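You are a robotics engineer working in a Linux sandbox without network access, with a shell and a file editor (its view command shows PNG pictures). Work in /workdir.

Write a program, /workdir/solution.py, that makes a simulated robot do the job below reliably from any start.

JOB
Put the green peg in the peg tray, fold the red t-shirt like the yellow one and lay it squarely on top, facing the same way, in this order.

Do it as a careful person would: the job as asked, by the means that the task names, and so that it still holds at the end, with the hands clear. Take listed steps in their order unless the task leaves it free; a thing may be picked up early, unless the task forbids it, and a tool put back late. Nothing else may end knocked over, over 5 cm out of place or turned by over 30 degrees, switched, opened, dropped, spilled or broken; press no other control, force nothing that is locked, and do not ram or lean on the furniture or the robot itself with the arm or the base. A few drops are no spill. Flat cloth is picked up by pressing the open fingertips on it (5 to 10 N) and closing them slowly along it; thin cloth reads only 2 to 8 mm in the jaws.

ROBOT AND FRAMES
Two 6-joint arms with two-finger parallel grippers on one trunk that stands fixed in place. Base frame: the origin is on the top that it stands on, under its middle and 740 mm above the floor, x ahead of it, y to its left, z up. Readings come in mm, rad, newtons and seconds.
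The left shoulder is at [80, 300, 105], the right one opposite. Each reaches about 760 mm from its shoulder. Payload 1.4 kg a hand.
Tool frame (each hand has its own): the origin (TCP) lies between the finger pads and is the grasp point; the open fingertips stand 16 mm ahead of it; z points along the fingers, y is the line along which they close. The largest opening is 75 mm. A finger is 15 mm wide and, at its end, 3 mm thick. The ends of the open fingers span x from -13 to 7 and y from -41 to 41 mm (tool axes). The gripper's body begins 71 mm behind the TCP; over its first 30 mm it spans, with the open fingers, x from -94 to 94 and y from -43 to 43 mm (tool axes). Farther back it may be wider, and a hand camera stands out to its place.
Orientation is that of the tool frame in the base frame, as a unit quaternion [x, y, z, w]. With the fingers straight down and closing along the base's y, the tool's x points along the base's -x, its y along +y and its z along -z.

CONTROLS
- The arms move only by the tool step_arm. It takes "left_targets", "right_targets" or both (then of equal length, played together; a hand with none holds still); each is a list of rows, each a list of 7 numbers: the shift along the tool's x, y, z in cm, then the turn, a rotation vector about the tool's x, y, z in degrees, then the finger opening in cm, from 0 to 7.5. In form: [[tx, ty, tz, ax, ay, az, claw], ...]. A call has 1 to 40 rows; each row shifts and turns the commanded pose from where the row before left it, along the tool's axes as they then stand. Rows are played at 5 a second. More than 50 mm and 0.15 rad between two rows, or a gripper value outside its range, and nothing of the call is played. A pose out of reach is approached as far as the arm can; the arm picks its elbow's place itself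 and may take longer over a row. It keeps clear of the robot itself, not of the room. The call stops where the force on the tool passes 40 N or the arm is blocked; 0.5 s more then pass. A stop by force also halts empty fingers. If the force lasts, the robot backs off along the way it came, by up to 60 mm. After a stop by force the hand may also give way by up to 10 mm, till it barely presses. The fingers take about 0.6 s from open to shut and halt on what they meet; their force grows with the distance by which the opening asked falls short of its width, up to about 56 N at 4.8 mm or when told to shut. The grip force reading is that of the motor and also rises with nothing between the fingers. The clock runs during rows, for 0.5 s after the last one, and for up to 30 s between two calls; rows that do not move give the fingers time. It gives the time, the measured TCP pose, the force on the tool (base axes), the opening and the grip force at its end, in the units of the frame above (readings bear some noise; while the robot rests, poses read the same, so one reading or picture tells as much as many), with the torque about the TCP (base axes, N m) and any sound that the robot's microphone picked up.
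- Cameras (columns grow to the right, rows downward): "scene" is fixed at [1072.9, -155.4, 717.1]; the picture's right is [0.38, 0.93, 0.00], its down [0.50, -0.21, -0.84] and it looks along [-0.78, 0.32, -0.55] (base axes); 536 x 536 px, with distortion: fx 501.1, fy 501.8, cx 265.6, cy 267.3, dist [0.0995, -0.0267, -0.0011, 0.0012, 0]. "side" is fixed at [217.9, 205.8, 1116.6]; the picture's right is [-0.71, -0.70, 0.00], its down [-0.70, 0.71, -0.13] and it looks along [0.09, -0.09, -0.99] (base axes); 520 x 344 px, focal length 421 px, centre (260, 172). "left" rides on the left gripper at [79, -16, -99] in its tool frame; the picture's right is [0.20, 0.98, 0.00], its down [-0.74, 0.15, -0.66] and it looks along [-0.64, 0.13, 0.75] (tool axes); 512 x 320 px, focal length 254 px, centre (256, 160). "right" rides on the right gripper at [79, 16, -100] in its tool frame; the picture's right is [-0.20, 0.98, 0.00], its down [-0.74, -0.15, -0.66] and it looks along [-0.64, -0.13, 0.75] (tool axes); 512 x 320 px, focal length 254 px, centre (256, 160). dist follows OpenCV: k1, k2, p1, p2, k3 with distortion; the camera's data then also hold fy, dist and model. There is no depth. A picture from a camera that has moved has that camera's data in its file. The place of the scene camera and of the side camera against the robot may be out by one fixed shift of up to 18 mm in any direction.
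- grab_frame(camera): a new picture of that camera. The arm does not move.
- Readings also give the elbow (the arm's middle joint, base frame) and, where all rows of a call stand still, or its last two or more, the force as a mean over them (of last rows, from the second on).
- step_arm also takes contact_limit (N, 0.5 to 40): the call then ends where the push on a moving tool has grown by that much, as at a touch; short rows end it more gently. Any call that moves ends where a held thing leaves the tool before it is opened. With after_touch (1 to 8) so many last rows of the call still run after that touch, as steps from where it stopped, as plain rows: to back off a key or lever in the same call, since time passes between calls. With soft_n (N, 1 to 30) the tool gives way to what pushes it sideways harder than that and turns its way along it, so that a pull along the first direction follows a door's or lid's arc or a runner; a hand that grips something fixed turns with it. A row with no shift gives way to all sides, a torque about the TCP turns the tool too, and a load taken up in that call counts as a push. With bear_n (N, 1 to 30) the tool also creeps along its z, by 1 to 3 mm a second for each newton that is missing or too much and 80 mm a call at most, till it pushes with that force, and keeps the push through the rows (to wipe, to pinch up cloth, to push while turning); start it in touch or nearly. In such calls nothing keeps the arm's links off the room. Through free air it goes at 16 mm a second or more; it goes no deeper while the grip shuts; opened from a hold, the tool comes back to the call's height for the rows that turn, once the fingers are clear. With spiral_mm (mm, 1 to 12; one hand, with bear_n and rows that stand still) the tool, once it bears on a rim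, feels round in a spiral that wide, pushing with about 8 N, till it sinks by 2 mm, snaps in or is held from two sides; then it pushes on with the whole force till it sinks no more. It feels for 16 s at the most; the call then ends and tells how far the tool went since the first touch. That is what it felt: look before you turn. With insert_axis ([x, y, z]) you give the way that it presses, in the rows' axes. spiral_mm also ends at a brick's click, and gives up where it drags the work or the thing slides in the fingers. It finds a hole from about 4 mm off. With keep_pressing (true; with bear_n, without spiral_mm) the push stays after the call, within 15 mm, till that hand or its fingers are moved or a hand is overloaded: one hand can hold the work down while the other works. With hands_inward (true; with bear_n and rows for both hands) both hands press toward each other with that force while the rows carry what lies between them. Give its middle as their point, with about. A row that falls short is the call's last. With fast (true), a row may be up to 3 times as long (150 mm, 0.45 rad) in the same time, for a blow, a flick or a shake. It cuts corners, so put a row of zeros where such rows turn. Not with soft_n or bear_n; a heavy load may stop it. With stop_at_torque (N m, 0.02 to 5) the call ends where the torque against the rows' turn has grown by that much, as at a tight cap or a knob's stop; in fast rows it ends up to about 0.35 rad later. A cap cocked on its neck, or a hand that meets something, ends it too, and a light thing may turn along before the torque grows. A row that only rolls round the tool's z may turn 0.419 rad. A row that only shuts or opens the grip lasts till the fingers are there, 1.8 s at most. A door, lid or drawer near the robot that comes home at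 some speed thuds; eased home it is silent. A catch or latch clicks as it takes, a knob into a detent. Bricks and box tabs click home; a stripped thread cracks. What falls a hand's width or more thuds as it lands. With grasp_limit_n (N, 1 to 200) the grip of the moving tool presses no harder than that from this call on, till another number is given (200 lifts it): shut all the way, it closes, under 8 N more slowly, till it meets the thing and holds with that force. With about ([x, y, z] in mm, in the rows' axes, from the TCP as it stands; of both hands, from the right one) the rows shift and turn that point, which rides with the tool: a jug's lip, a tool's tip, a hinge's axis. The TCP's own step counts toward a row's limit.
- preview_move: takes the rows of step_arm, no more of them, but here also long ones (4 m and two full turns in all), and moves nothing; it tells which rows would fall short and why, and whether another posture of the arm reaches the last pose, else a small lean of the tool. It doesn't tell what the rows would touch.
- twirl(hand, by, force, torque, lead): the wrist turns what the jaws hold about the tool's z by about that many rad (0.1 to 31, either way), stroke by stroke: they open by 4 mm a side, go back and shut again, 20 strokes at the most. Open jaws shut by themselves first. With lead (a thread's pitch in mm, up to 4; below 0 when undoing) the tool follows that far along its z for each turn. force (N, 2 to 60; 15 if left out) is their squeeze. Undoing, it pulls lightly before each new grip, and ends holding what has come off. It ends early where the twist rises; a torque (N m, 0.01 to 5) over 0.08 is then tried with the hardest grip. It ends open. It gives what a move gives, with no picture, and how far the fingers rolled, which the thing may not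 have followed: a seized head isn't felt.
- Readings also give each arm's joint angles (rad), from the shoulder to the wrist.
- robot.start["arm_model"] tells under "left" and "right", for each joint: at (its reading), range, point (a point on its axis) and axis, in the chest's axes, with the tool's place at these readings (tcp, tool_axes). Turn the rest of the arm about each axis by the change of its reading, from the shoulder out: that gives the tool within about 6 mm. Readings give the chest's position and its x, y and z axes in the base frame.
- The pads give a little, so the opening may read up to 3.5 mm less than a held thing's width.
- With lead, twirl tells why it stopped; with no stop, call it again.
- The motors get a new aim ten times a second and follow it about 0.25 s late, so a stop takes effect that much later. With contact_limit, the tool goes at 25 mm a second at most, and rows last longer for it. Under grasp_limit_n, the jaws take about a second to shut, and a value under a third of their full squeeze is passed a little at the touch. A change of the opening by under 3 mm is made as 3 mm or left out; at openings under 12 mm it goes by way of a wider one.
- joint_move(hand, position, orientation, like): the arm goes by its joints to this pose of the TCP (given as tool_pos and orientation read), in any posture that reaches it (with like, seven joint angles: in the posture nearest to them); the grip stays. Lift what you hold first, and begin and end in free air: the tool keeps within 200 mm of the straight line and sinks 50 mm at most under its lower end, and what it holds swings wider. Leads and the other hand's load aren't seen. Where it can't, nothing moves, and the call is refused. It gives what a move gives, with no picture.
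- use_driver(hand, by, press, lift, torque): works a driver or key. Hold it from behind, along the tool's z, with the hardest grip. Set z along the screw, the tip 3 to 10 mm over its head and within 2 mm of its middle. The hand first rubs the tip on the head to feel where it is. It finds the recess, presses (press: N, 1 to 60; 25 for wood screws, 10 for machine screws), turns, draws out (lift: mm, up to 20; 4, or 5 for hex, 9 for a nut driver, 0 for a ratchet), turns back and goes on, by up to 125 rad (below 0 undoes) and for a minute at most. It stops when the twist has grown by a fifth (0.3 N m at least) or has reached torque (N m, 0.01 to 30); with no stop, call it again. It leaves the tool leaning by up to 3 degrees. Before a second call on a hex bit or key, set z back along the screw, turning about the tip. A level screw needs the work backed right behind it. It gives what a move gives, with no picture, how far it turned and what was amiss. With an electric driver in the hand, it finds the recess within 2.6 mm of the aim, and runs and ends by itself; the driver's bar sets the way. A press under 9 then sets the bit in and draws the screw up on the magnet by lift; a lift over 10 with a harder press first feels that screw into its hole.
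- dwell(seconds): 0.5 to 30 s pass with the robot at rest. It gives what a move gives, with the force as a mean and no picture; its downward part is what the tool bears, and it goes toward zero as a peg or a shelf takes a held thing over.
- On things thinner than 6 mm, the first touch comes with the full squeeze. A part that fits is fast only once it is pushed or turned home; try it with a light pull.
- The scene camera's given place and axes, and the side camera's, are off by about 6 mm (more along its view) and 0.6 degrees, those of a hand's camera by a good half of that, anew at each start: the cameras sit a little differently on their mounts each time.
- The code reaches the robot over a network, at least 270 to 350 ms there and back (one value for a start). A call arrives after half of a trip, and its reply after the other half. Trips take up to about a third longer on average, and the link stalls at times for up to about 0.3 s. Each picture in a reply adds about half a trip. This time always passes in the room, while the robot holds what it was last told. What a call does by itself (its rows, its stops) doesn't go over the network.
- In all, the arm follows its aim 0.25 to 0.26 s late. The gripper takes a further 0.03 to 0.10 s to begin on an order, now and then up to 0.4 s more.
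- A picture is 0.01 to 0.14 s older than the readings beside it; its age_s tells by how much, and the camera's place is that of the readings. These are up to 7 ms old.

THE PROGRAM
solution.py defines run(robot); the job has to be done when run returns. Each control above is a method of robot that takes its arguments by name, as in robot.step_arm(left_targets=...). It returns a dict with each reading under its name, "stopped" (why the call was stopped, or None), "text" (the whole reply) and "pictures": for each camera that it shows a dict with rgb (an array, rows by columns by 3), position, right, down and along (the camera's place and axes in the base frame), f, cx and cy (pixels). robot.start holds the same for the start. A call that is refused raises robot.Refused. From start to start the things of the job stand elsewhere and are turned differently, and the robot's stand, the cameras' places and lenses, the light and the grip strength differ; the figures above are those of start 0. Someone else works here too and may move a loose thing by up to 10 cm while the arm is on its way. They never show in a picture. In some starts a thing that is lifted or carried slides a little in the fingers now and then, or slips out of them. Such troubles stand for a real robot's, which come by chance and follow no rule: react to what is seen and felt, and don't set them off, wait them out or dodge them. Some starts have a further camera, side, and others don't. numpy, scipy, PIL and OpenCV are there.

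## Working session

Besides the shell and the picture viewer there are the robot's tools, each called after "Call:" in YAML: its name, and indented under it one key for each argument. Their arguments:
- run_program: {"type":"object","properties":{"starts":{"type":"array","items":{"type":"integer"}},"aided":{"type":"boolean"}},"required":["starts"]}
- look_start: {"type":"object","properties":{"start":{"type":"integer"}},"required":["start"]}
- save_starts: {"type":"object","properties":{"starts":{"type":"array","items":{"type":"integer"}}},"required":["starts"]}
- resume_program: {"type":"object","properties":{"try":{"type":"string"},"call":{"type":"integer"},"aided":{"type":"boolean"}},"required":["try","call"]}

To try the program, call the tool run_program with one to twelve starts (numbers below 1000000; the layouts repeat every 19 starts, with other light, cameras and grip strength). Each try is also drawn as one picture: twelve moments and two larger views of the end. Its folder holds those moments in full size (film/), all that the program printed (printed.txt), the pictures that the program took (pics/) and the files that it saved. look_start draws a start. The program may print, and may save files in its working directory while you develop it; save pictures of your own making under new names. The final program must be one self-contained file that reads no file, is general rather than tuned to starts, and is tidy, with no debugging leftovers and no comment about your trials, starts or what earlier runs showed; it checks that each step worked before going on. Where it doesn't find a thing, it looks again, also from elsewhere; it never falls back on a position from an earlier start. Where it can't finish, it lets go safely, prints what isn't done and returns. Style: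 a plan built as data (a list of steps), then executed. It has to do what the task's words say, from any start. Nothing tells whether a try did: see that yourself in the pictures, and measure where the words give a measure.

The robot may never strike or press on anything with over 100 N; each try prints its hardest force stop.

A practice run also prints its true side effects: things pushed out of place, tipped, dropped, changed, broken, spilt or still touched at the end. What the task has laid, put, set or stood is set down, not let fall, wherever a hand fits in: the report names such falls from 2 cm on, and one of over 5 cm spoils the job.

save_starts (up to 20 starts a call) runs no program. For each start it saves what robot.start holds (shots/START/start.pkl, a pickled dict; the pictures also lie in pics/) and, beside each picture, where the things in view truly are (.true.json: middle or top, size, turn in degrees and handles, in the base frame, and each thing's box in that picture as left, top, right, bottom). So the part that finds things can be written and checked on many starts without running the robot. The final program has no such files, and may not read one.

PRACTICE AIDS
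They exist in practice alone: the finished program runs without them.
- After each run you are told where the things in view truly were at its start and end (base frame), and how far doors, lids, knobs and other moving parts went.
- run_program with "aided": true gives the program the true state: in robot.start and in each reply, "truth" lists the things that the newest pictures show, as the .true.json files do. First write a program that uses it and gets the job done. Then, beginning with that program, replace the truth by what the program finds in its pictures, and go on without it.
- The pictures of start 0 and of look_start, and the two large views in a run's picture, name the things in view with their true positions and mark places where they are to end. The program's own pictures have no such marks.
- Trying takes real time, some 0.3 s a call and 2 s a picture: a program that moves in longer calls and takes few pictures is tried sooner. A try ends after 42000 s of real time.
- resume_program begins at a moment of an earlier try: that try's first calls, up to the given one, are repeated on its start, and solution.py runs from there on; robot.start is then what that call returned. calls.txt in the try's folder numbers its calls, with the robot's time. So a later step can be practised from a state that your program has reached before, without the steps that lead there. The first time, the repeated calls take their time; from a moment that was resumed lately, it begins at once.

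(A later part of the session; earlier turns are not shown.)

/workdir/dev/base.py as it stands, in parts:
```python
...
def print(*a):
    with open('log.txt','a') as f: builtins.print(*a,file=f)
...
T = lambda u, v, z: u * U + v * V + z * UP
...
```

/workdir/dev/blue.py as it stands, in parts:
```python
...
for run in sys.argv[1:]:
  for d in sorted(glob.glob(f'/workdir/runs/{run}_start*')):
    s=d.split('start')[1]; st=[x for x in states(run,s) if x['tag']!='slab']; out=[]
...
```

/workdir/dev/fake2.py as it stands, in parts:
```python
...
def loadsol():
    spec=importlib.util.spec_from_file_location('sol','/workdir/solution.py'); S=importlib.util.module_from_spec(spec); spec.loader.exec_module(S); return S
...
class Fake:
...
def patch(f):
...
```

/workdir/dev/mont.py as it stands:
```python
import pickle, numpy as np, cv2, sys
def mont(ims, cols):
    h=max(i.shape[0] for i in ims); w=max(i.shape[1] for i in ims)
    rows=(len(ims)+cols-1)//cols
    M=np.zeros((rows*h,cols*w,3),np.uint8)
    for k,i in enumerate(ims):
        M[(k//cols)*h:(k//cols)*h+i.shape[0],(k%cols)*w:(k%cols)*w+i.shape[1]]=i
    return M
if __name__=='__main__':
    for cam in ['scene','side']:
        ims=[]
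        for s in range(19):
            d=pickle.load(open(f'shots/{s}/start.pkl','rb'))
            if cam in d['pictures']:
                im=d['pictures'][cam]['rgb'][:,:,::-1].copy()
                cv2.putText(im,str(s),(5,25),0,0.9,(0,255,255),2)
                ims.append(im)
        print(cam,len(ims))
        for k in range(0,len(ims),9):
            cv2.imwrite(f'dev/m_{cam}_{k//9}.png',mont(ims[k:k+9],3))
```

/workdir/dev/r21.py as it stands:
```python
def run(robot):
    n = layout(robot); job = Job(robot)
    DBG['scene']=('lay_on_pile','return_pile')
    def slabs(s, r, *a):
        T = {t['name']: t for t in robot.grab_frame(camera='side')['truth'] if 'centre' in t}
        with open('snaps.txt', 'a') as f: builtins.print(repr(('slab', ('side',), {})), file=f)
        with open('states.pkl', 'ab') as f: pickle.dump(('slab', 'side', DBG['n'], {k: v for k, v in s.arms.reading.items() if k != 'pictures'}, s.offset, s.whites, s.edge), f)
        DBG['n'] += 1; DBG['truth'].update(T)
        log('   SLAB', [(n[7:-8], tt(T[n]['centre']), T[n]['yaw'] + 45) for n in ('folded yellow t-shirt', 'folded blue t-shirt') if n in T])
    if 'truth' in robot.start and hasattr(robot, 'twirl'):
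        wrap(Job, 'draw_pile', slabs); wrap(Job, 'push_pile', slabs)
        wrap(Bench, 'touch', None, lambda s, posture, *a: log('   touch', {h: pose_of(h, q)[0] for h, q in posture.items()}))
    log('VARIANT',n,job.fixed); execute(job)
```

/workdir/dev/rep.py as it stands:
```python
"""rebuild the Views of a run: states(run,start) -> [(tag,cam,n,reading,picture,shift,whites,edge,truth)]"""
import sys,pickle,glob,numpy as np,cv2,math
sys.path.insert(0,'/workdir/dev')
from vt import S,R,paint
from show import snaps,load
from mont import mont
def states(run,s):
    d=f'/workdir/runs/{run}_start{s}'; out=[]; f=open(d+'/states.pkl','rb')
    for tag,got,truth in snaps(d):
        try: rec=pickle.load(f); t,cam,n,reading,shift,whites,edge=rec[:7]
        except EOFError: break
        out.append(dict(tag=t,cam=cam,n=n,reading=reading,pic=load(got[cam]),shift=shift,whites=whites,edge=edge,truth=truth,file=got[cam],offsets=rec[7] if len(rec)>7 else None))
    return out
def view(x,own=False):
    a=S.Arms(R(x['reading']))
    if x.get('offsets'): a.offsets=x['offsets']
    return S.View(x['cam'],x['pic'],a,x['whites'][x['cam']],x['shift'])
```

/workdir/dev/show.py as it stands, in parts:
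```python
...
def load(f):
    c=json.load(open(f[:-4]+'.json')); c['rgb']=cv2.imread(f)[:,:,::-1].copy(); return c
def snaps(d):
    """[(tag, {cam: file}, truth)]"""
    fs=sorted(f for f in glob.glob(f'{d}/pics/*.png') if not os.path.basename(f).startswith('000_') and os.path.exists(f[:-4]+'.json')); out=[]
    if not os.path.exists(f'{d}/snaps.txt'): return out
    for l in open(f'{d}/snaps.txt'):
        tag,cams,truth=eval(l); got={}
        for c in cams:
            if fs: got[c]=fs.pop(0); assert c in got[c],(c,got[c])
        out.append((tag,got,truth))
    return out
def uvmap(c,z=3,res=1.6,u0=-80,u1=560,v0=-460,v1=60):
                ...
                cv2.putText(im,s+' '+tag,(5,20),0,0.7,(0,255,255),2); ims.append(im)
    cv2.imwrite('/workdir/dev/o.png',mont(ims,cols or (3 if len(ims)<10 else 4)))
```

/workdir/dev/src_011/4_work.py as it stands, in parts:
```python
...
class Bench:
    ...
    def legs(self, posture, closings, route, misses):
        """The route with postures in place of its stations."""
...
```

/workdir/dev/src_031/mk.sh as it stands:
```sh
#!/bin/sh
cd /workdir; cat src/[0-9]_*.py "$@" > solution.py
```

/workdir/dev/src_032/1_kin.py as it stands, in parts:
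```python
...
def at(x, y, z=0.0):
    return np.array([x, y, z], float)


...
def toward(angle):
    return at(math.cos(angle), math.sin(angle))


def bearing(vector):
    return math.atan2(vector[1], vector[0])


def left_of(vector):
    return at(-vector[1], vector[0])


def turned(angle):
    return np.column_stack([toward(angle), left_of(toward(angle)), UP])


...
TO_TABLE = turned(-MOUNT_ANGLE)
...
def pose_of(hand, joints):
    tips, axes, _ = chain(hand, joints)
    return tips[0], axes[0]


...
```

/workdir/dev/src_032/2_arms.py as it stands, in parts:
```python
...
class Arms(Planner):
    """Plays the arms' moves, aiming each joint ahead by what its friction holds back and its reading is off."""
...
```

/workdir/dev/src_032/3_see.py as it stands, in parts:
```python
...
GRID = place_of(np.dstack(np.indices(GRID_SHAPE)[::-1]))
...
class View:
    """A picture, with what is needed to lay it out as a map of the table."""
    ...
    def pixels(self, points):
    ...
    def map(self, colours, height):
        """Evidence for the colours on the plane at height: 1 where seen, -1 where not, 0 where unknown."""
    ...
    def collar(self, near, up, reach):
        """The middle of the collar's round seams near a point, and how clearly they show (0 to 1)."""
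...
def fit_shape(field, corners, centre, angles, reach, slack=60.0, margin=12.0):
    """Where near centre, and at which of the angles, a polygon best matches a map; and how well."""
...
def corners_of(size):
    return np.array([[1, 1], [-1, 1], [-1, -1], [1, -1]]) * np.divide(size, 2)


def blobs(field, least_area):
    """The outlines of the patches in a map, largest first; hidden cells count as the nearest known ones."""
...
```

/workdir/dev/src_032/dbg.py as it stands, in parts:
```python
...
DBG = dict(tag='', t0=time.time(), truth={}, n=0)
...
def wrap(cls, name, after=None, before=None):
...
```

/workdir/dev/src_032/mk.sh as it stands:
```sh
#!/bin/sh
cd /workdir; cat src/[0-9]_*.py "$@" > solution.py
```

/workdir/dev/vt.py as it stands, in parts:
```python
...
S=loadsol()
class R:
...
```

```bash
cd /workdir; ls runs/032_start400 runs/032_start400/pics | tr '\n' ' '; cat runs/032_start400/pics/$(ls runs/032_start400/pics | grep side.json | tail -1); python3 -c "
import cv2,glob
for f in ['runs/032_start400/film.png']+sorted(glob.glob('runs/032_start400/film/*'))[-2:]: print(f,cv2.imread(f).shape)"
```

```text
runs/032_start400: calls.txt film film.png pics printed.txt solution.py  runs/032_start400/pics: 000_left.json 000_left.png 000_right.json 000_right.png 000_scene.json 000_scene.png 000_side.json 000_side.png 003_left.json 003_left.png 004_right.json 004_right.png 007_side.json 007_side.png 008_scene.json 008_scene.png 009_side.json 009_side.png 012_left.json 012_left.png 015_left.json 015_left.png 022_side.json 022_side.png 025_left.json 025_left.png 028_left.json 028_left.png 032_left.json 032_left.png 040_side.json 040_side.png 043_right.json 043_right.png 044_left.json 044_left.png 057_side.json 057_side.png 060_right.json 060_right.png 061_left.json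 061_left.png 072_side.json 072_side.png 074_left.json 074_left.png 075_right.json 075_right.png 086_side.json 086_side.png 095_side.json 095_side.png 099_left.json 099_left.png 100_right.json 100_right.png 104_right.json 104_right.png 105_left.json 105_left.png 117_side.json 117_side.png 130_side.json 130_side.png {"position": [403.9, -272.1, 1036.3], "right": [0.7892, 0.6142, 0.0], "down": [0.5628, -0.7232, -0.4004], "along": [-0.2459, 0.316, -0.9164], "f": 472.6, "cx": 260.0, "cy": 172.0, "age_s": 0.031}runs/032_start400/film.png (1000, 1280, 3)
runs/032_start400/film/10_231s.png (400, 640, 3)
runs/032_start400/film/11_267s.png (400, 640, 3)
```

View /workdir/runs/032_start400/film.png

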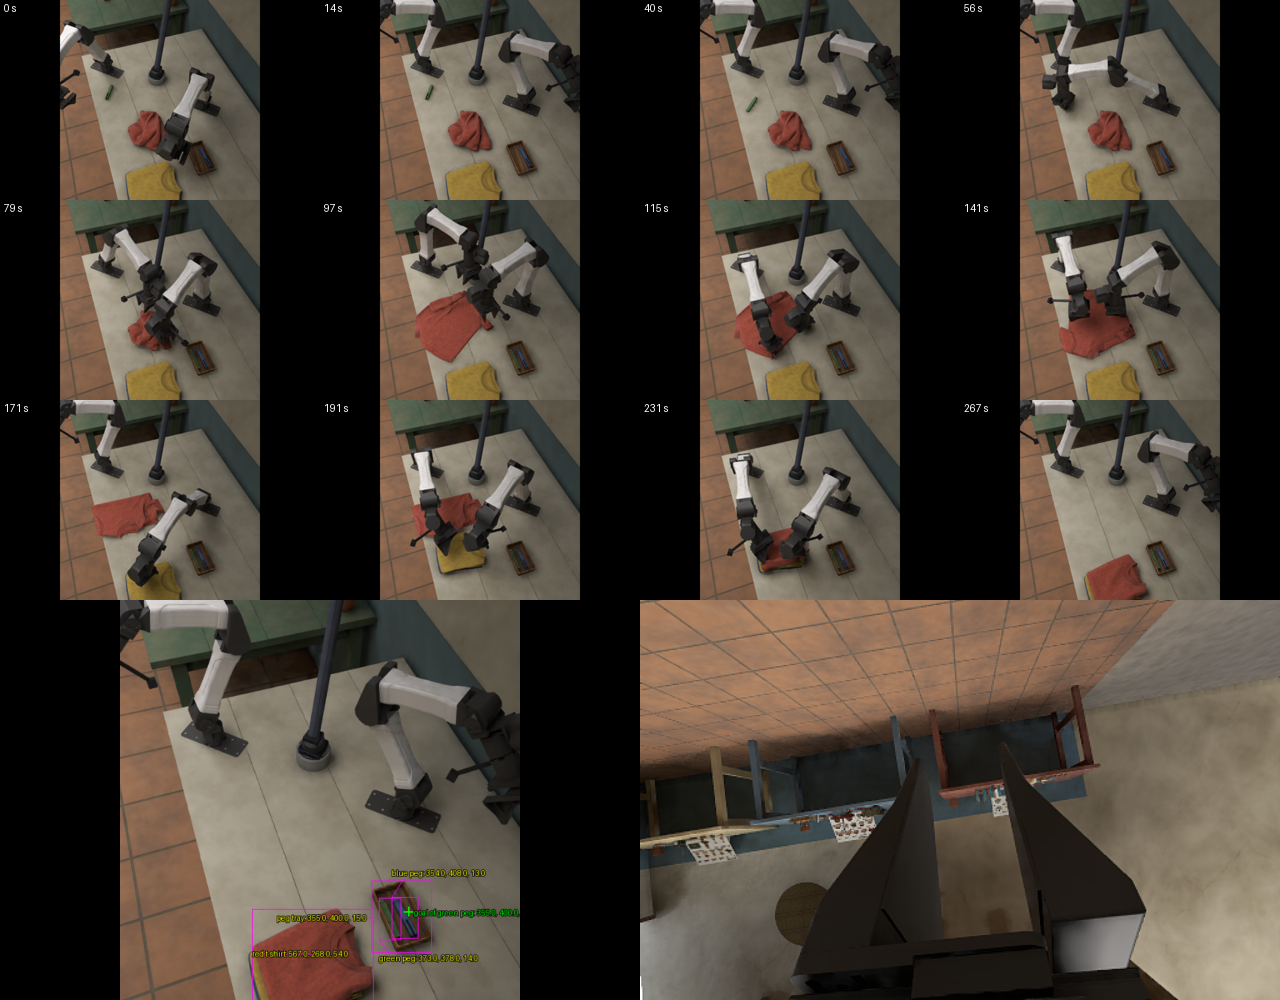

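```bash
cd /workdir; cat > dev/fin2.py <<'EOF'
"""python3 dev/fin2.py RUN [starts]: unaided runs; packet (after laying, at the end) against the yellow seen before laying"""
import sys,os,pickle; sys.path.insert(0,'/workdir/dev')
from rep import *
run=sys.argv[1]; only=sys.argv[2:]; ims=[]
base=pickle.load(open('/workdir/shots/0/start.pkl','rb')); arms=S.Arms(R(base)); arms.posture=lambda hands=S.HANDS: S.PARKED
def fmap(v,c,z): return v.map([c],z)
def fit(field,z):
    field=field.copy(); field[S.GRID[...,1]>-20]=np.minimum(field[S.GRID[...,1]>-20],0)
    o=S.blobs(field,6000); c,a=o[0].mean(0),math.pi/2
    for step,reach in ((4,70),(1,8)): c,a,_=S.fit_shape(field,S.FOLDED,c,a+np.radians(step*np.arange(-7,8)),reach,200)
    return c,a
def crop(v,c,a,z=55,k=1.3):
    up=S.toward(a); rt=-S.left_of(up); Y,X=np.meshgrid(np.arange(150,-150,-1/k),np.arange(-130,130,1/k),indexing='ij')
    im=cv2.remap(v.picture['rgb'][:,:,::-1].copy(),v.pixels(c*S.FLAT+X[...,None]*rt+Y[...,None]*up+z*S.UP),None,cv2.INTER_CUBIC)
    return np.uint8(np.clip(im*(170/max(1,np.percentile(im,80))),0,255)),lambda x,y:(int((x+130)*k),int((150-y)*k))
for d in sorted(glob.glob(f'/workdir/runs/{run}_start*'),key=lambda d:int(d.split('start')[1])):
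    s=d.split('start')[1]
    if only and s not in only: continue
    fs=sorted(glob.glob(d+'/pics/*.png')); cam=fs[-1].split('_')[-1][:-4]
    hand=max(i for i,f in enumerate(fs) if f.endswith('right.png'))
    V=lambda f:S.View(cam,load(f),arms)
    pre=V([f for f in fs[:hand] if f.endswith(cam+'.png')][-1]); after=[f for f in fs[hand:] if f.endswith(cam+'.png')]; lay=V(after[0]); end=V(after[-1])
    c,a=fit(fmap(pre,'yellow',39),39); up=S.toward(a); rt=-S.left_of(up)
    o=S.blobs(fmap(lay,'red',52)*(S.GRID[...,1]<0),8000)[0]; x,y=(o-c)@rt,(o-c)@up
    E=lambda p,m:(np.median(p[m&(p<0)]),np.median(p[m&(p>0)]))
    xs,ys=E(x,abs(y)<70),E(y,abs(x)<60); n,cl=lay.collar(c*S.FLAT+112*up+60*S.UP,up,36)
    print(f'{s:>4} {cam:5} pics {len(fs)} edges L R B T (+ = outside the yellow 176x216): {-xs[0]-88:+4.0f} {xs[1]-88:+4.0f} {-ys[0]-108:+4.0f} {ys[1]-108:+4.0f}  extremes {-x.min()-88:+4.0f} {x.max()-88:+4.0f} {-y.min()-108:+4.0f} {y.max()-108:+4.0f}  size {np.ptp(x):.0f} {np.ptp(y):.0f} collar {(n-c)@rt:+3.0f} {(n-c)@up:+4.0f} {cl:.2f} yaw {math.degrees(a):.0f}')
    im,px=crop(lay,c,a); cv2.rectangle(im,px(-88,108),px(88,-108),(0,255,255),1); cv2.putText(im,s,(5,15),0,0.55,(0,255,255),1); ims.append(im)
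    try: c2,a2=fit(fmap(end,'red',55),55)
    except IndexError: c2,a2=c,a
    im,px=crop(end,c2,a2); cv2.putText(im,s+' end',(5,15),0,0.55,(0,255,255),1); ims.append(im)
for k in range(0,len(ims),12): cv2.imwrite(f'/workdir/dev/o{k//12}.png',mont(ims[k:k+12],4))
EOF
python3 dev/fin2.py 032
```

```text
 400 side  pics 32 edges L R B T (+ = outside the yellow 176x216):   +6   +7  -18  +10  extremes   +8  +11   -8  +27  size 195 234 collar -12 +126 0.34 yaw 88
 401 side  pics 29 edges L R B T (+ = outside the yellow 176x216):   -3  +12   +5   +5  extremes   +6  +15   +9  +12  size 197 236 collar +14 +116 0.27 yaw 97
 402 side  pics 29 edges L R B T (+ = outside the yellow 176x216):   +7   +3   -8   +4  extremes   +8   +6   +1  +12  size 190 230 collar +28 +106 0.41 yaw 91
 403 side  pics 29 edges L R B T (+ = outside the yellow 176x216):   +2   +5   -6  +11  extremes   +6  +13   -1  +16  size 195 231 collar +10 +102 0.66 yaw 93
 404 side  pics 29 edges L R B T (+ = outside the yellow 176x216):  +16   -3   -4   +5  extremes  +23   +9   +1  +10  size 208 227 collar  +8 +108 0.36 yaw 93
 405 side  pics 29 edges L R B T (+ = outside the yellow 176x216):   +8   -0  +11   +2  extremes  +10   +4  +25  +10  size 190 251 collar  +0 +104 0.38 yaw 98
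 406 side  pics 29 edges L R B T (+ = outside the yellow 176x216):   +5   +8   -2   +3  extremes   +7  +11   +9  +13  size 193 239 collar +14 +144 0.42 yaw 111
 407 side  pics 29 edges L R B T (+ = outside the yellow 176x216):  +13   +4  +12   +1  extremes  +18   +9  +17   +5  size 203 239 collar  +6 +100 0.63 yaw 89
 408 side  pics 29 edges L R B T (+ = outside the yellow 176x216):  +10   +2   +1   +1  extremes  +13   +4   +5   +8  size 193 229 collar  +4 +102 0.58 yaw 95
 409 side  pics 29 edges L R B T (+ = outside the yellow 176x216):   -6   +5  +10   +2  extremes   +3   +9  +16   +7  size 188 239 collar  +2 +100 0.58 yaw 94
 410 side  pics 29 edges L R B T (+ = outside the yellow 176x216):  +13   -6   +1   +3  extremes  +16   -2   +3  +12  size 190 231 collar  -2 +106 0.55 yaw 98
 411 side  pics 29 edges L R B T (+ = outside the yellow 176x216):   +2  +12   +0   +5  extremes  +10  +15   +4   +9  size 201 229 collar  +2 +102 0.79 yaw 94
```

View /workdir/dev/o0.png

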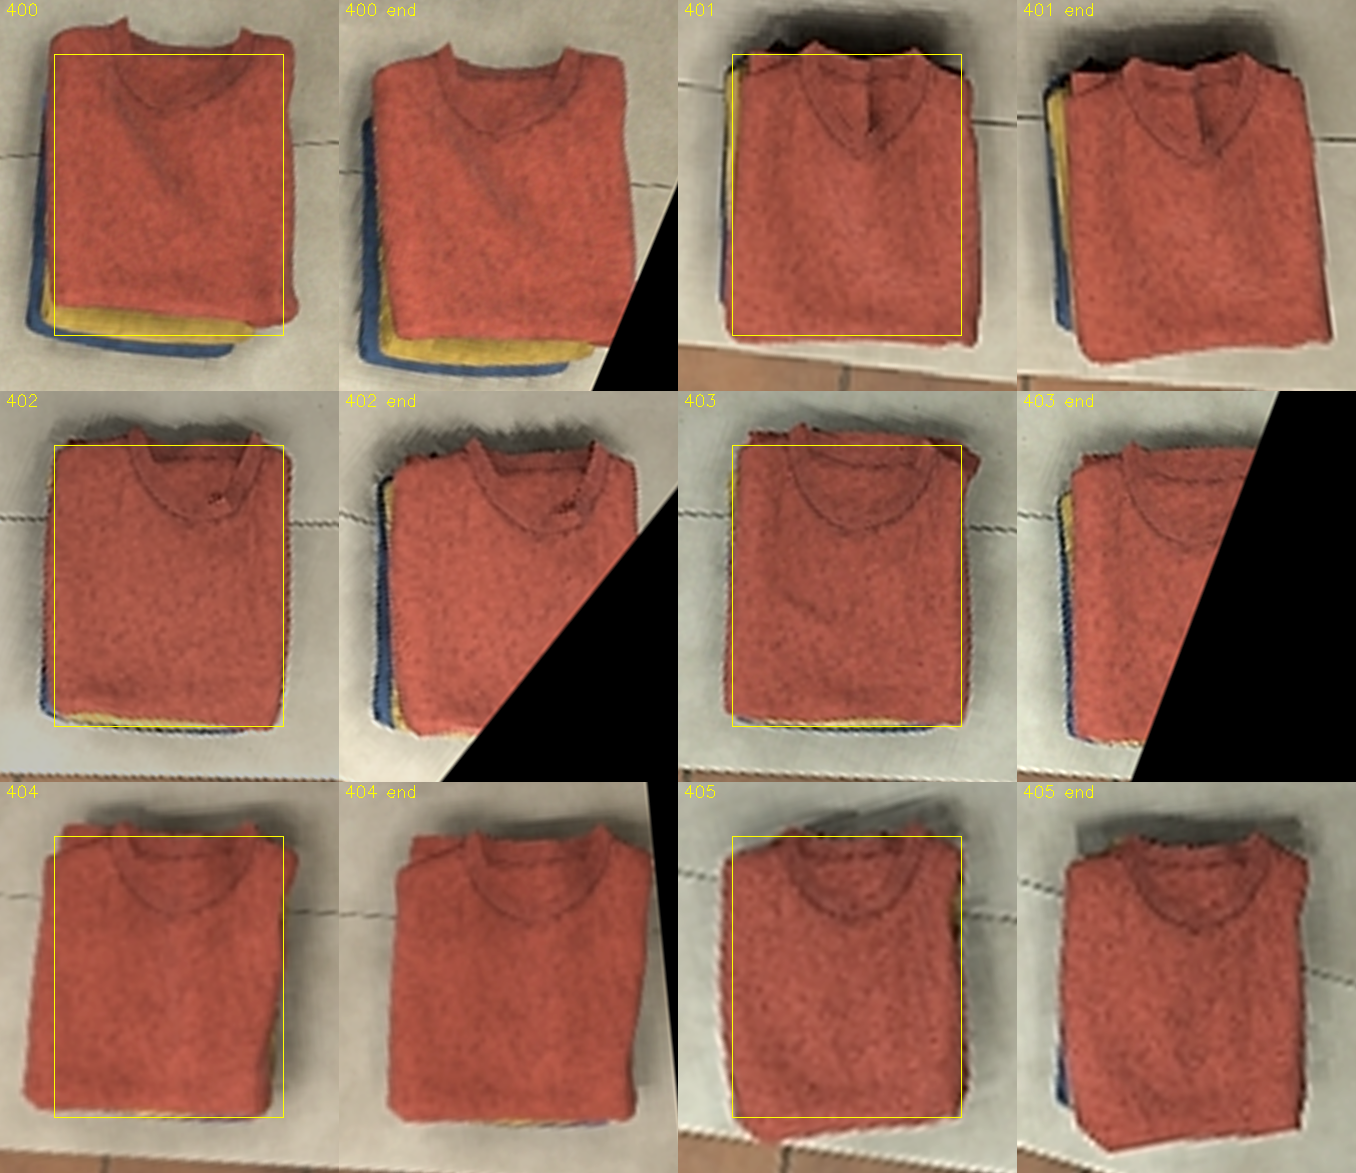

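View /workdir/dev/o1.png

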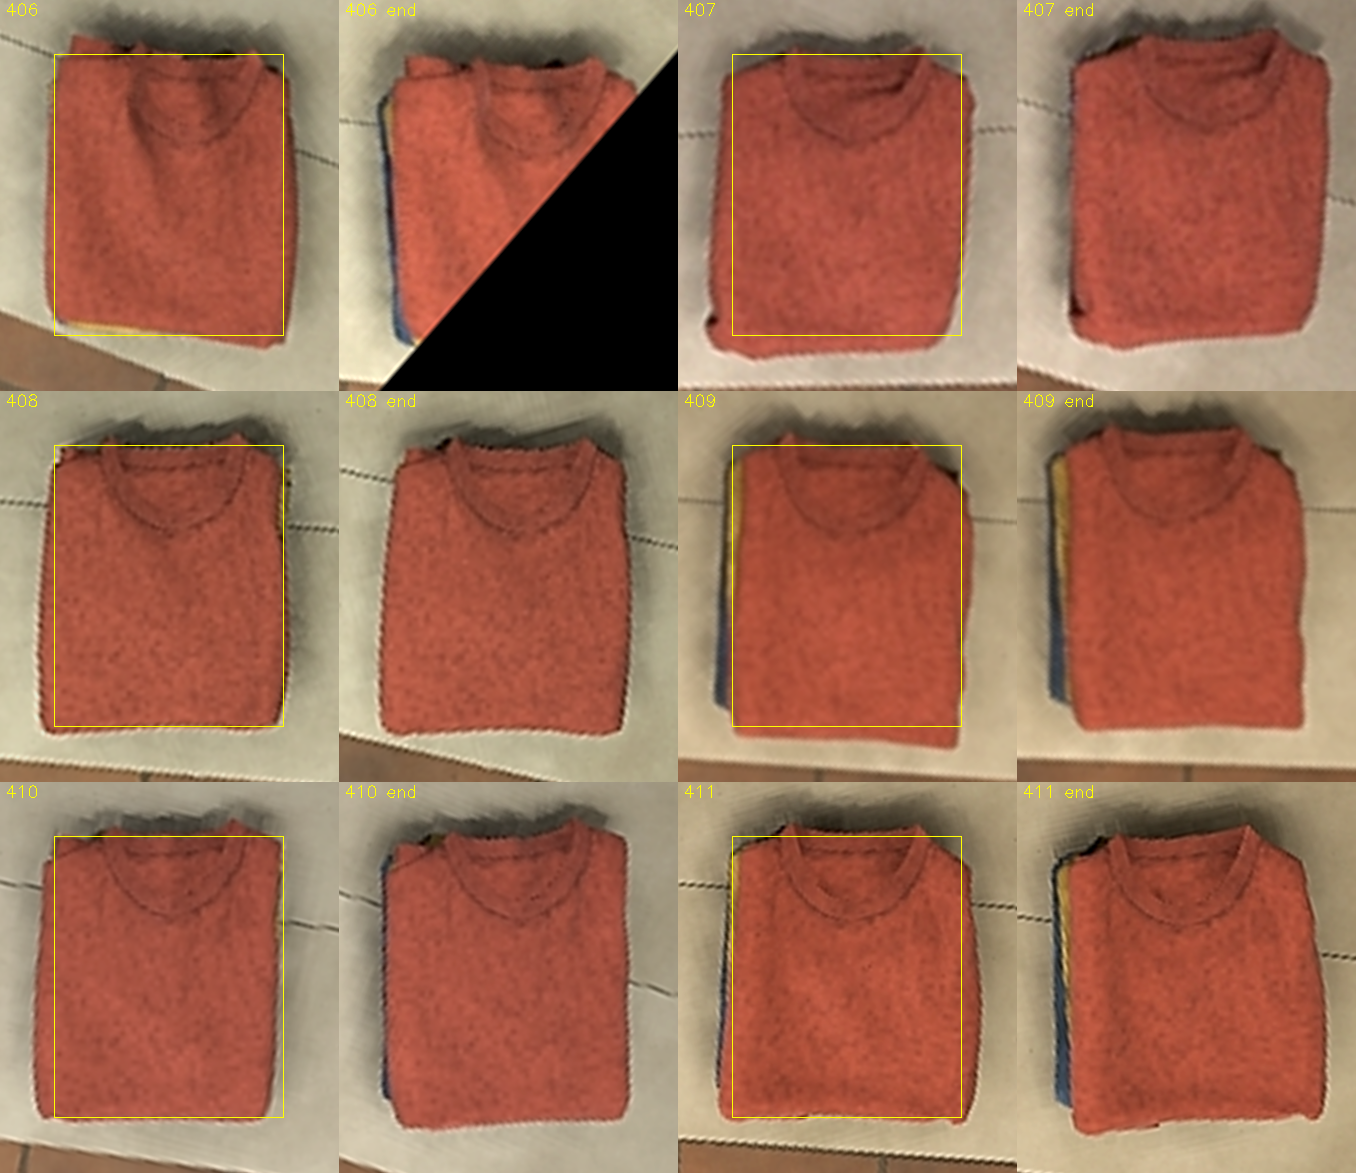

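```bash
cd /workdir; cat > dev/pre.py <<'EOF'
"""python3 dev/pre.py RUN starts: spread, halved and left-hand picture before the lay"""
import sys,os,pickle; sys.path.insert(0,'/workdir/dev')
from rep import *
from show import uvmap
run=sys.argv[1]; ims=[]
for s in sys.argv[2:]:
    d=f'/workdir/runs/{run}_start{s}'; fs=sorted(glob.glob(d+'/pics/*.png')); cam=fs[-1].split('_')[-1][:-4]
    hand=max(i for i,f in enumerate(fs) if f.endswith('right.png'))
    ov=[f for f in fs[:hand] if f.endswith(cam+'.png')]
    for f in ov[-3],ov[-1]:
        im,px=uvmap(load(f),z=5,res=1.25,u0=50,u1=600,v0=-420,v1=0); im=np.uint8(np.clip(im*(170/np.percentile(im,80)),0,255)); cv2.putText(im,s,(5,20),0,0.7,(0,255,255),2); ims.append(im)
    f=[f for f in fs if f.endswith('left.png')][-1]; im=cv2.imread(f)[:,36:476]; ims.append(np.uint8(np.clip(im*(170/np.percentile(im,85)),0,255)))
cv2.imwrite('/workdir/dev/o.png',mont(ims,3))
EOF
python3 dev/pre.py 032 400 402 406 408
```

```text
(no output)
```

View /workdir/dev/o.png

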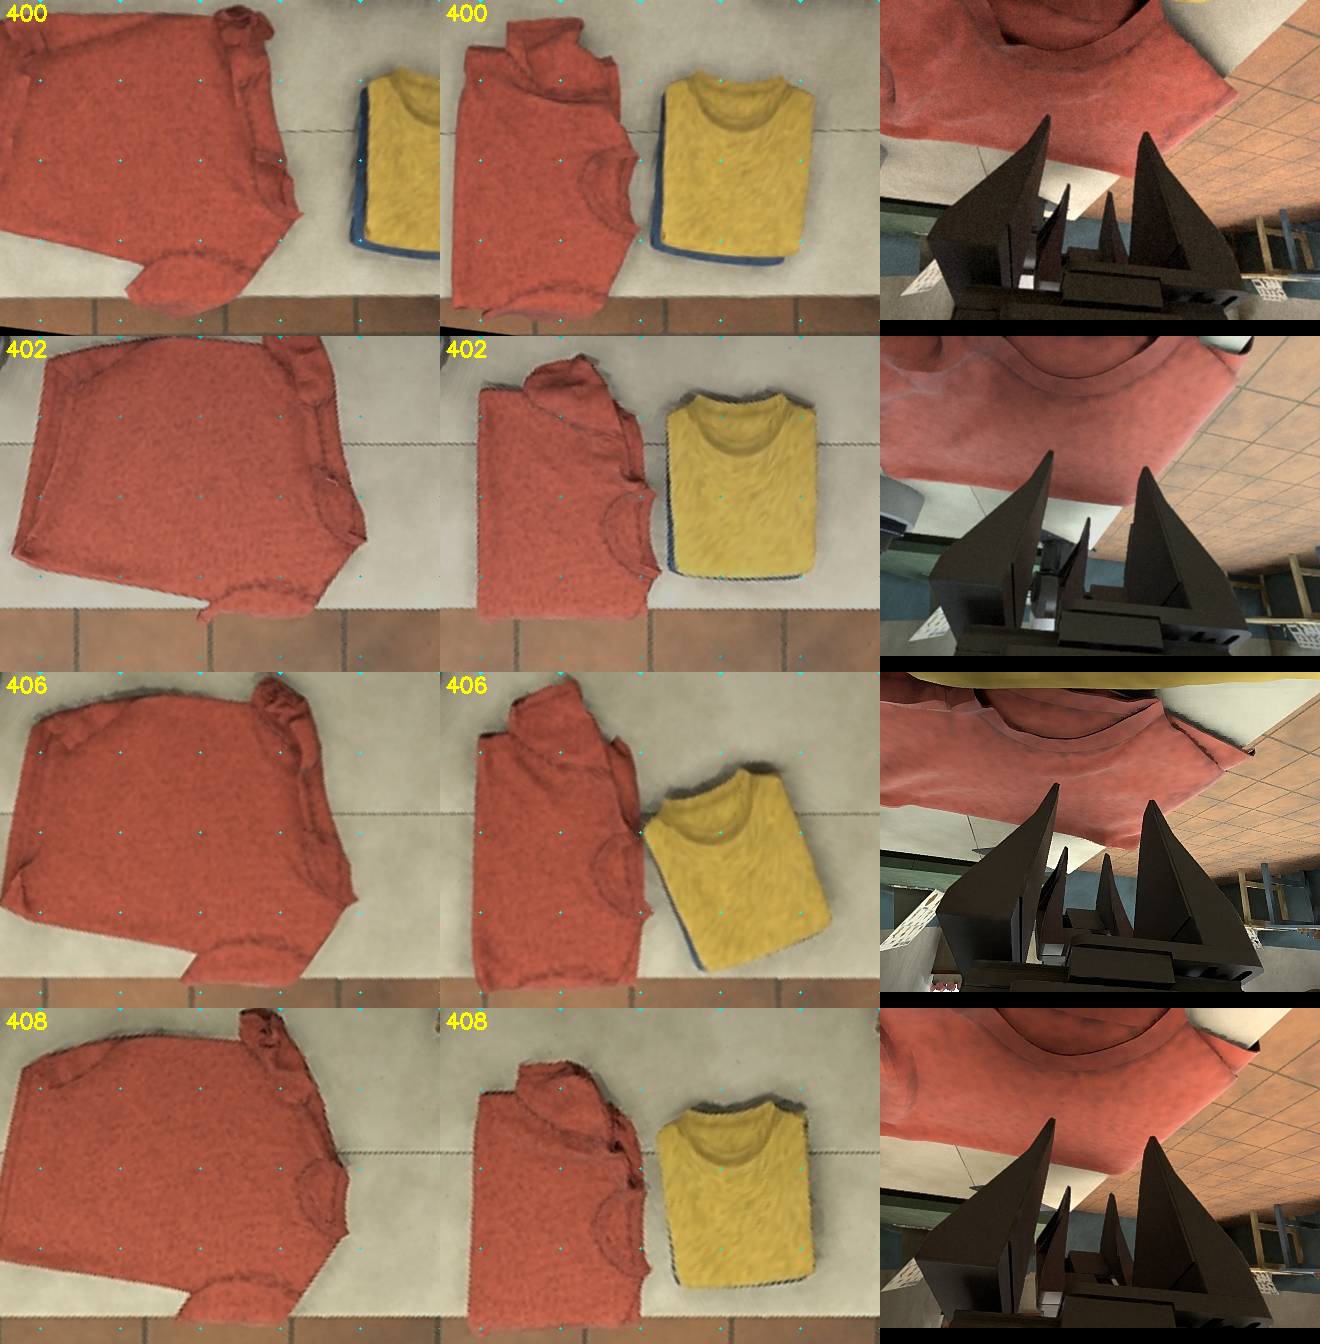

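```bash
cd /workdir; cat > dev/t32.txt <<'EOF'
400 567 268 487 345 573 264 41
401 665 354 579 427 663 351 50
402 636 426 547 495 660 421 41
403 614 356 536 430 615 364 46
404 536 295 466 378 541 309 52
405 653 415 557 476 658 424 53
406 690 378 614 452 691 381 52
407 663 438 563 508 672 448 46
408 680 346 591 416 676 366 45
409 571 243 480 319 562 252 49
410 649 431 553 492 666 438 51
411 610 320 513 385 608 310 43
EOF
cat > dev/endv.py <<'EOF'
import sys; sys.path.insert(0,'/workdir/dev')
from rep import *
from show import uvmap
run=sys.argv[1]; ims=[]
for l in open(sys.argv[2]):
    s,*a=l.split(); a=list(map(float,a)); c=S.TO_TABLE@S.at(*a[:2]); n=S.TO_TABLE@S.at(*a[2:4]); y=S.TO_TABLE@S.at(*a[4:6])
    f=sorted(glob.glob(f'/workdir/runs/{run}_start{s}/pics/*.png'))[-1]
    im,px=uvmap(load(f),z=55,res=1.0,u0=c[0]-160,u1=c[0]+160,v0=c[1]-160,v1=c[1]+160); im=np.uint8(np.clip(im*(170/np.percentile(im,80)),0,255))
    for p in c,n: cv2.drawMarker(im,px(*p[:2]),(0,255,0),cv2.MARKER_CROSS,12,2)
    cv2.polylines(im,[np.array([px(*(y+S.turned(math.radians(a[6]+45))[:,:2]@p)[:2]) for p in S.corners_of((216,176))])],True,(0,255,255),1)
    cv2.putText(im,s,(5,20),0,0.7,(0,255,255),2); ims.append(im); print(s,'moved',(c-y).round()[:2],'neck',(n-c).round()[:2],round(math.degrees(S.bearing(n-c))),'start yaw',a[6]+45)
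cv2.imwrite('/workdir/dev/o.png',mont(ims,4))
EOF
python3 dev/endv.py 032 dev/t32.txt; python3 dev/fin.py 026 | cut -c1-170;  python3 dev/endv.py 032 dev/t32.txt >/dev/null
```

```text
400 moved [-1.  7.] neck [ -2. 111.] 91 start yaw 86.0
401 moved [4. 1.] neck [ -9. 112.] 95 start yaw 95.0
402 moved [-13.  21.] neck [-14. 112.] 97 start yaw 86.0
403 moved [-6. -5.] neck [ -3. 107.] 92 start yaw 91.0
404 moved [-13.  -6.] neck [  9. 108.] 85 start yaw 97.0
405 moved [-10.  -3.] neck [-25. 111.] 103 start yaw 98.0
406 moved [-3. -1.] neck [ -1. 106.] 91 start yaw 97.0
407 moved [-13.  -1.] neck [-21. 120.] 100 start yaw 91.0
408 moved [-11. -17.] neck [-13. 112.] 97 start yaw 90.0
409 moved [  0. -13.] neck [-11. 118.] 95 start yaw 94.0
410 moved [-17.   7.] neck [-25. 111.] 103 start yaw 96.0
411 moved [8. 6.] neck [-23. 115.] 101 start yaw 88.0
 247 LL LR UR UL ( -88 -100) ( +87  -98) ( +94 +111) ( -78 +106) neck (  +8 +118 z40) mid ( +1  +2) top 76 yaw 86
 248 LL LR UR UL ( -82 -125) ( +88 -101) ( +73  +96) ( -87  +90) neck ( -18  +98 z45) mid ( -1 -14) top 76 yaw 88
 250 LL LR UR UL ( -99 -113) ( +73 -108) ( +91  +96) ( -95  +93) neck (  +9 +108 z43) mid ( -7  -6) top 76 yaw 86
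 251 LL LR UR UL ( -89 -109) ( +99 -101) ( +94  +99) ( -81  +93) neck ( +23 +107 z58) mid ( +5  -8) top 73 yaw 86
 252 LL LR UR UL ( -69 -110) (+103  -92) ( +75 +118) ( -79 +103) neck (  -2  +97 z59) mid ( +7  -6) top 79 yaw 89
 253 LL LR UR UL ( -86 -126) ( +83 -115) ( +91 +104) ( -89  +72) neck ( +17  +98 z43) mid ( +0 -16) top 78 yaw 92
 254 LL LR UR UL ( -97  -96) ( +84 -114) ( +76  +94) ( -89 +111) neck (  +1 +106 z46) mid ( -6  -5) top 80 yaw 97
 255 LL LR UR UL ( -82 -127) ( +88 -126) ( +85  +76) ( -88  +82) neck (  +2  +86 z46) mid ( +4 -22) top 83 yaw 87
 256 LL LR UR UL ( -80 -109) ( +81 -105) ( +89 +101) ( -81 +102) neck (  +5 +106 z43) mid ( +2  -6) top 81 yaw 89
 258 LL LR UR UL ( -97 -113) ( +78 -112) ( +93  +96) ( -97  +87) neck (  -1 +102 z43) mid ( -6 -14) top 80 yaw 87
 263 LL LR UR UL ( -96 -107) ( +77 -114) ( +92  +89) ( -88 +101) neck (  +8 +104 z43) mid ( -5  -8) top 71 yaw 92
 271 LL LR UR UL (-105 -107) ( +98 -108) (+103 +108) ( -99  +88) neck ( +24 +114 z36) mid ( +2  -6) top 70 yaw 88
```

View /workdir/dev/o.png

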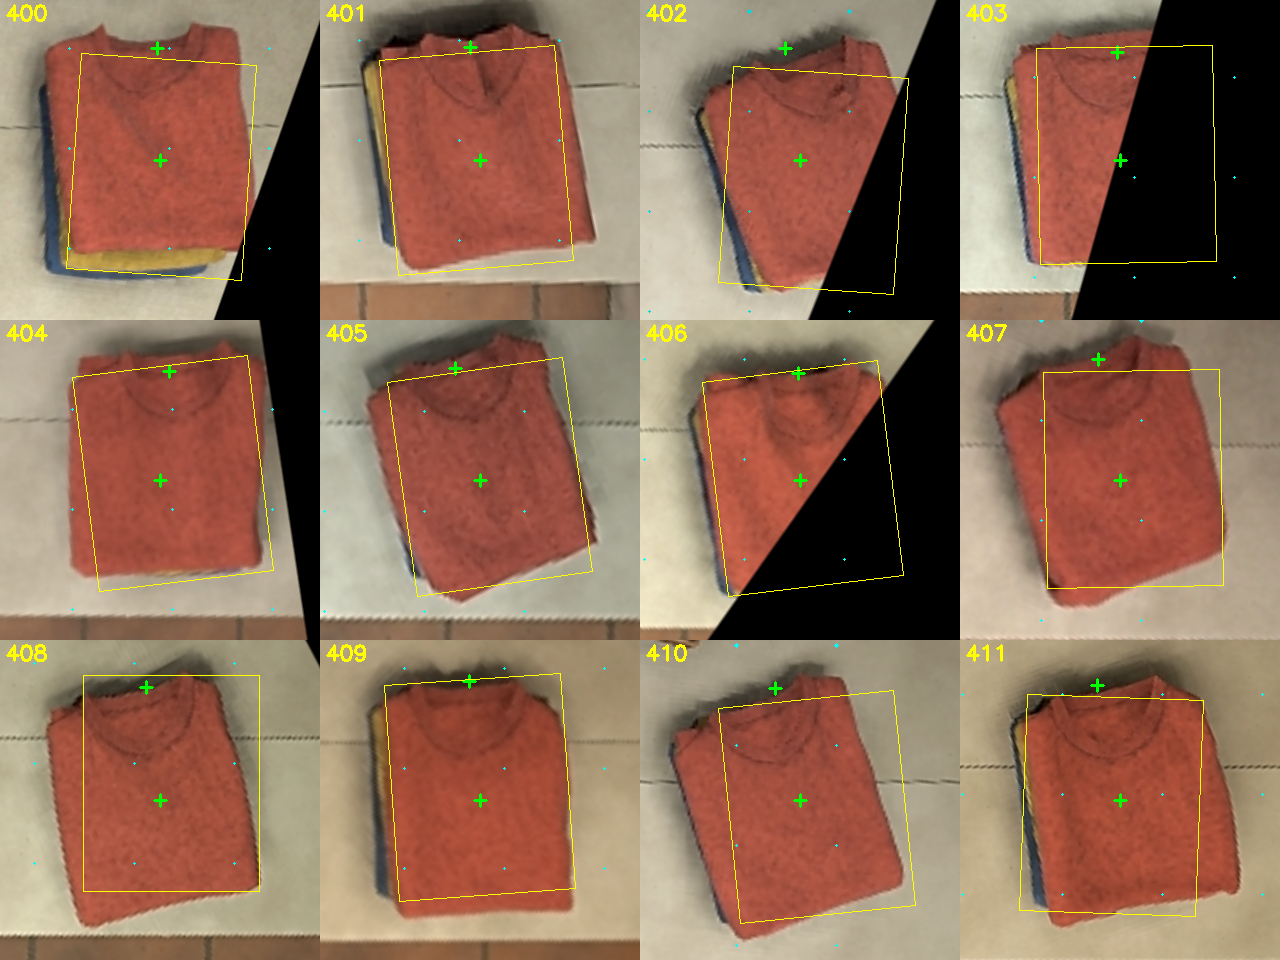

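```bash
cd /workdir; src/mk.sh src/dbg.py dev/r21.py; cat > dev/facing.py <<'EOF'
import sys; sys.path.insert(0,'/workdir/dev')
import fake2,os,glob,math,numpy as np
os.makedirs('/tmp/fk',exist_ok=True); os.chdir('/tmp/fk')
for n in map(int,sys.argv[1:]):
    S=fake2.S=fake2.loadsol(); f=fake2.Fake(n); fake2.patch(f); out=[]
    def am(s,r,legs,**k):
        if S.DBG['tag']=='return_pile' and 'left' in legs[-1].postures[-1]:
            p,R=S.pose_of('left',legs[-1].postures[-1]['left'])
            if p[2]<12: out.append('%d,%d:%+d/%d/%+.1f/r%d'%(p[0],p[1],math.degrees(S.bearing(S.left_of(R[:,1]))),math.degrees(math.acos(-R[2,2])),R[2,1]*72,math.degrees(legs[-1].postures[-1]['left'][5])))
    S.wrap(S.Arms,'move',am); import io,contextlib
    with contextlib.redirect_stdout(io.StringIO()): S.run(f)
    print(n,'yaw',f.T['folded yellow t-shirt']['yaw']+45,' '.join(out[::2]+out[-1:]))
EOF
python3 dev/facing.py 1 2 3 4 6 7 8 9 11 14; grep -h "SLAB\|== return" runs/026_start{250,253,255,258}/log.txt | cut -c1-150
```

```text
1 yaw 86.0 273,-220:-1/10/-2.1/r83 314,-225:-1/12/+0.0/r88 387,-224:-1/12/+0.0/r99 459,-224:-1/12/+0.0/r109 496,-223:+0/13/-0.0/r113
2 yaw 95.0 273,-220:+0/10/-2.1/r82 316,-226:+0/12/+0.0/r88 392,-225:+0/12/+0.0/r99 469,-225:+0/12/+0.0/r110 545,-227:+3/16/+0.0/r113 622,-237:+9/18/-0.0/r114 622,-237:+9/18/-0.0/r114
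3 yaw 86.0 273,-171:+0/10/-1.8/r81 317,-176:+0/12/+0.0/r87 395,-176:+0/12/+0.0/r100 473,-175:+0/12/-0.0/r112 551,-181:+6/18/-0.0/r113 630,-193:+12/20/-0.0/r114 670,-198:+15/20/-0.0/r114
4 yaw 91.0 273,-169:-2/10/-1.9/r83 317,-175:-2/12/+0.0/r89 397,-176:-2/12/+0.0/r103 476,-178:-1/13/-0.0/r113 556,-187:+6/19/-0.0/r114 596,-194:+9/20/-0.0/r114
6 yaw 98.0 273,-171:+0/10/-1.8/r80 317,-176:+0/12/+0.0/r87 395,-175:+0/12/+0.0/r100 474,-174:+0/12/+0.0/r112 552,-178:+6/18/-0.0/r113 632,-190:+13/20/-0.0/r114 672,-195:+16/20/-0.0/r114
7 yaw 97.0 273,-221:+0/10/-2.1/r82 316,-226:+0/12/+0.0/r88 393,-226:+0/12/+0.0/r99 471,-225:+0/12/+0.0/r110 548,-227:+3/16/+0.0/r113 626,-238:+9/18/-0.0/r114 665,-243:+11/29/+0.5/r114
8 yaw 91.0 273,-172:+0/10/-1.8/r79 319,-176:+0/12/+0.0/r86 403,-174:+0/12/+0.0/r100 487,-172:+1/12/+0.0/r113 570,-177:+8/18/-0.0/r114 656,-188:+15/20/-0.0/r114 699,-193:+17/26/+0.1/r114
9 yaw 90.0 273,-220:+0/10/-2.1/r82 317,-226:+0/12/+0.0/r88 394,-225:+0/12/+0.0/r99 472,-225:+0/12/+0.0/r110 550,-227:+3/16/+0.0/r113 628,-238:+10/19/-0.0/r114 628,-238:+10/19/-0.0/r114
11 yaw 96.0 273,-172:+0/10/-1.8/r80 317,-176:+0/12/+0.0/r86 396,-174:+0/12/+0.0/r99 476,-173:+0/12/+0.0/r112 555,-176:+7/18/-0.0/r113 636,-187:+13/20/-0.0/r114 676,-192:+16/20/-0.0/r114
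14 yaw 93.0 273,-223:+1/10/-2.0/r80 317,-226:+1/12/+0.0/r85 396,-223:+1/12/+0.0/r97 475,-221:+1/12/+0.0/r108 554,-218:+5/15/+0.0/r113 594,-223:+8/17/-0.0/r113
   SLAB [('yellow', [420, -177, 31], 88.0), ('blue', [420, -178, 10], 85.0)]
== return_pile call 77
   SLAB [('yellow', [748, -156, 31], 105.0), ('blue', [741, -156, 10], 103.0)]
   SLAB [('yellow', [413, -187, 31], 94.0), ('blue', [409, -186, 10], 91.0)]
== return_pile call 77
   SLAB [('yellow', [754, -165, 31], 105.0), ('blue', [747, -165, 10], 102.0)]
   SLAB [('yellow', [419, -178, 31], 88.0), ('blue', [419, -180, 10], 85.0)]
== return_pile call 78
   SLAB [('yellow', [783, -142, 31], 109.0), ('blue', [777, -144, 10], 106.0)]
   SLAB [('yellow', [429, -185, 31], 89.0), ('blue', [428, -187, 10], 87.0)]
== return_pile call 76
   SLAB [('yellow', [774, -161, 31], 108.0), ('blue', [768, -163, 10], 105.0)]
```

```bash
cd /workdir; cat dev/linetab.py | head -40; sed -n '/== lay_on_pile/,/RELEASE/p' runs/026_start251/log.txt | grep -v "^\[\|^     " | cut -c1-220
```

```text
import sys,re; sys.path.insert(0,'/workdir/dev')
from rep import *
np.set_printoptions(precision=0,suppress=True,linewidth=220)
A=lambda g:np.array([float(x) for x in g.split(',')])
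for run in sys.argv[1:]:
  for d in sorted(glob.glob(f'/workdir/runs/{run}_start*'),key=lambda d:(int(d.split('start')[1])%19,d)):
    s=d.split('start')[1]; L=open(d+'/log.txt').read()
    if '== lay_on_pile' not in L: continue
    st=states(run,s); L=L[L.index('== lay_on_pile'):]
    m=re.search(r"pinch \{'right': \(array\(\[(.*?)\]\).*?'left': \(array\(\[(.*?)\]\).*?misses \{'left': array\(\[(.*?)\]\), 'right': array\(\[(.*?)\]\)",L)
    if not m: continue
    pr,pl,ml,mr=map(A,m.groups())
    c=re.findall(r"collar \[(.*?)\] -> \(array\(\[(.*?)\]\), (.*?)\)",L); neck=A(c[0][1])
    i=[i for i,x in enumerate(st) if x['tag']=='lay_on_pile'][0]; ov=[x for x in st[:i] if x['cam']=='side' and x['tag']!='slab'][-1]
    up=S.unit(pl-pr); side=S.left_of(up); tn=S.TO_TABLE@ov['truth']['red t-shirt']['neck']
    lay=[x for x in st if x['cam']=='side' and x['tag']=='lay_on_pile'][-1]; T=lay['truth']; r=T['red t-shirt']; y=T['folded yellow t-shirt']; yc=S.TO_TABLE@y['centre']; rt=-S.left_of(S.toward(math.radians(y['yaw']+45)))
    cs=sorted((S.TO_TABLE@p-yc)@rt for p in r['corners']); n=(S.TO_TABLE@r['neck']-yc)@rt
    print(run,s.rjust(4),'L%-2d'%(int(s)%19),'edge',round(st[i]['edge']),'neck-edge %3.0f'%(neck[1]-st[i]['edge']),'true %4.0f'%tn[1],'clar %.2f %.2f'%(float(c[0][2]),float(c[1][2])),'up %3.0f'%math.degrees(S.bearing(up)),'line %3.0f'%((neck-pl)@side),'pinch-edge R%3.0f L%3.0f'%(pr[1]-st[i]['edge'],pl[1]-st[i]['edge']),'miss v L%3.0f R%3.0f'%(ml[1],mr[1]),'| neck to fold1 %3.0f fold2 %3.0f'%(np.mean(cs[2:])-n,n-np.mean(cs[:2])),'edges %4.0f %3.0f'%(np.mean(cs[:2]),np.mean(cs[2:])))
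== lay_on_pile call 57
   collar [ 312.2 -214.9    8. ] -> (array([ 304.1, -218.7,    8. ]), 0.6509774327278137)
   STANCE lay_on_pile right [ 113.8 -292.7    4. ] tilt 32 off 0 slant -0.0
   hinge off/tilt [(0, 24), (1, 26), (5, 31), (5, 41), (1, 44), (2, 48), (2, 38), (1, 26), (2, 24), (4, 21), (4, 21), (5, 19), (6, 19), (6, 19), (6, 18), (6, 18)]
   touch {'right': array([ 470.2, -240.4,   42. ]), 'left': array([475.8, -99.6,  42. ])}
   there {'left': array([-4. ,  4. ,  0.8]), 'right': array([ 12. , -14. ,   2.1])}
   miss right [ 113.8 -292.7    4. ] -> [12.5  7.7  0. ]
   miss left [ 246.8 -295.     4. ] -> [-8.  6.  0.]
   collar [ 296.1 -212.7    8. ] -> (array([ 294.1, -214.7,    8. ]), 0.6846393346786499)
   pinch {'right': (array([ 113.8, -292.7,    4. ]), 89), 'left': (array([ 246.8, -295. ,    4. ]), -91)} misses {'left': array([-8.,  4.,  0.]), 'right': array([12.5,  6.7,  0. ])}
   pinched [5.5, 5.7] deeper [0, 0]
   hinge off/tilt [(3, 26), (2, 29), (3, 33)]
   hinge off/tilt [(4, 42), (1, 44), (2, 47)]
   hinge off/tilt [(2, 38), (1, 26), (1, 24), (5, 20), (5, 19)]
   hinge off/tilt [(6, 18), (6, 18), (6, 18), (6, 18), (6, 18)]
   RELEASE {'left': [70.0, 41.0, 67.0], 'right': [56.0, -72.0, 69.0]} [4.7, 3.9]
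```

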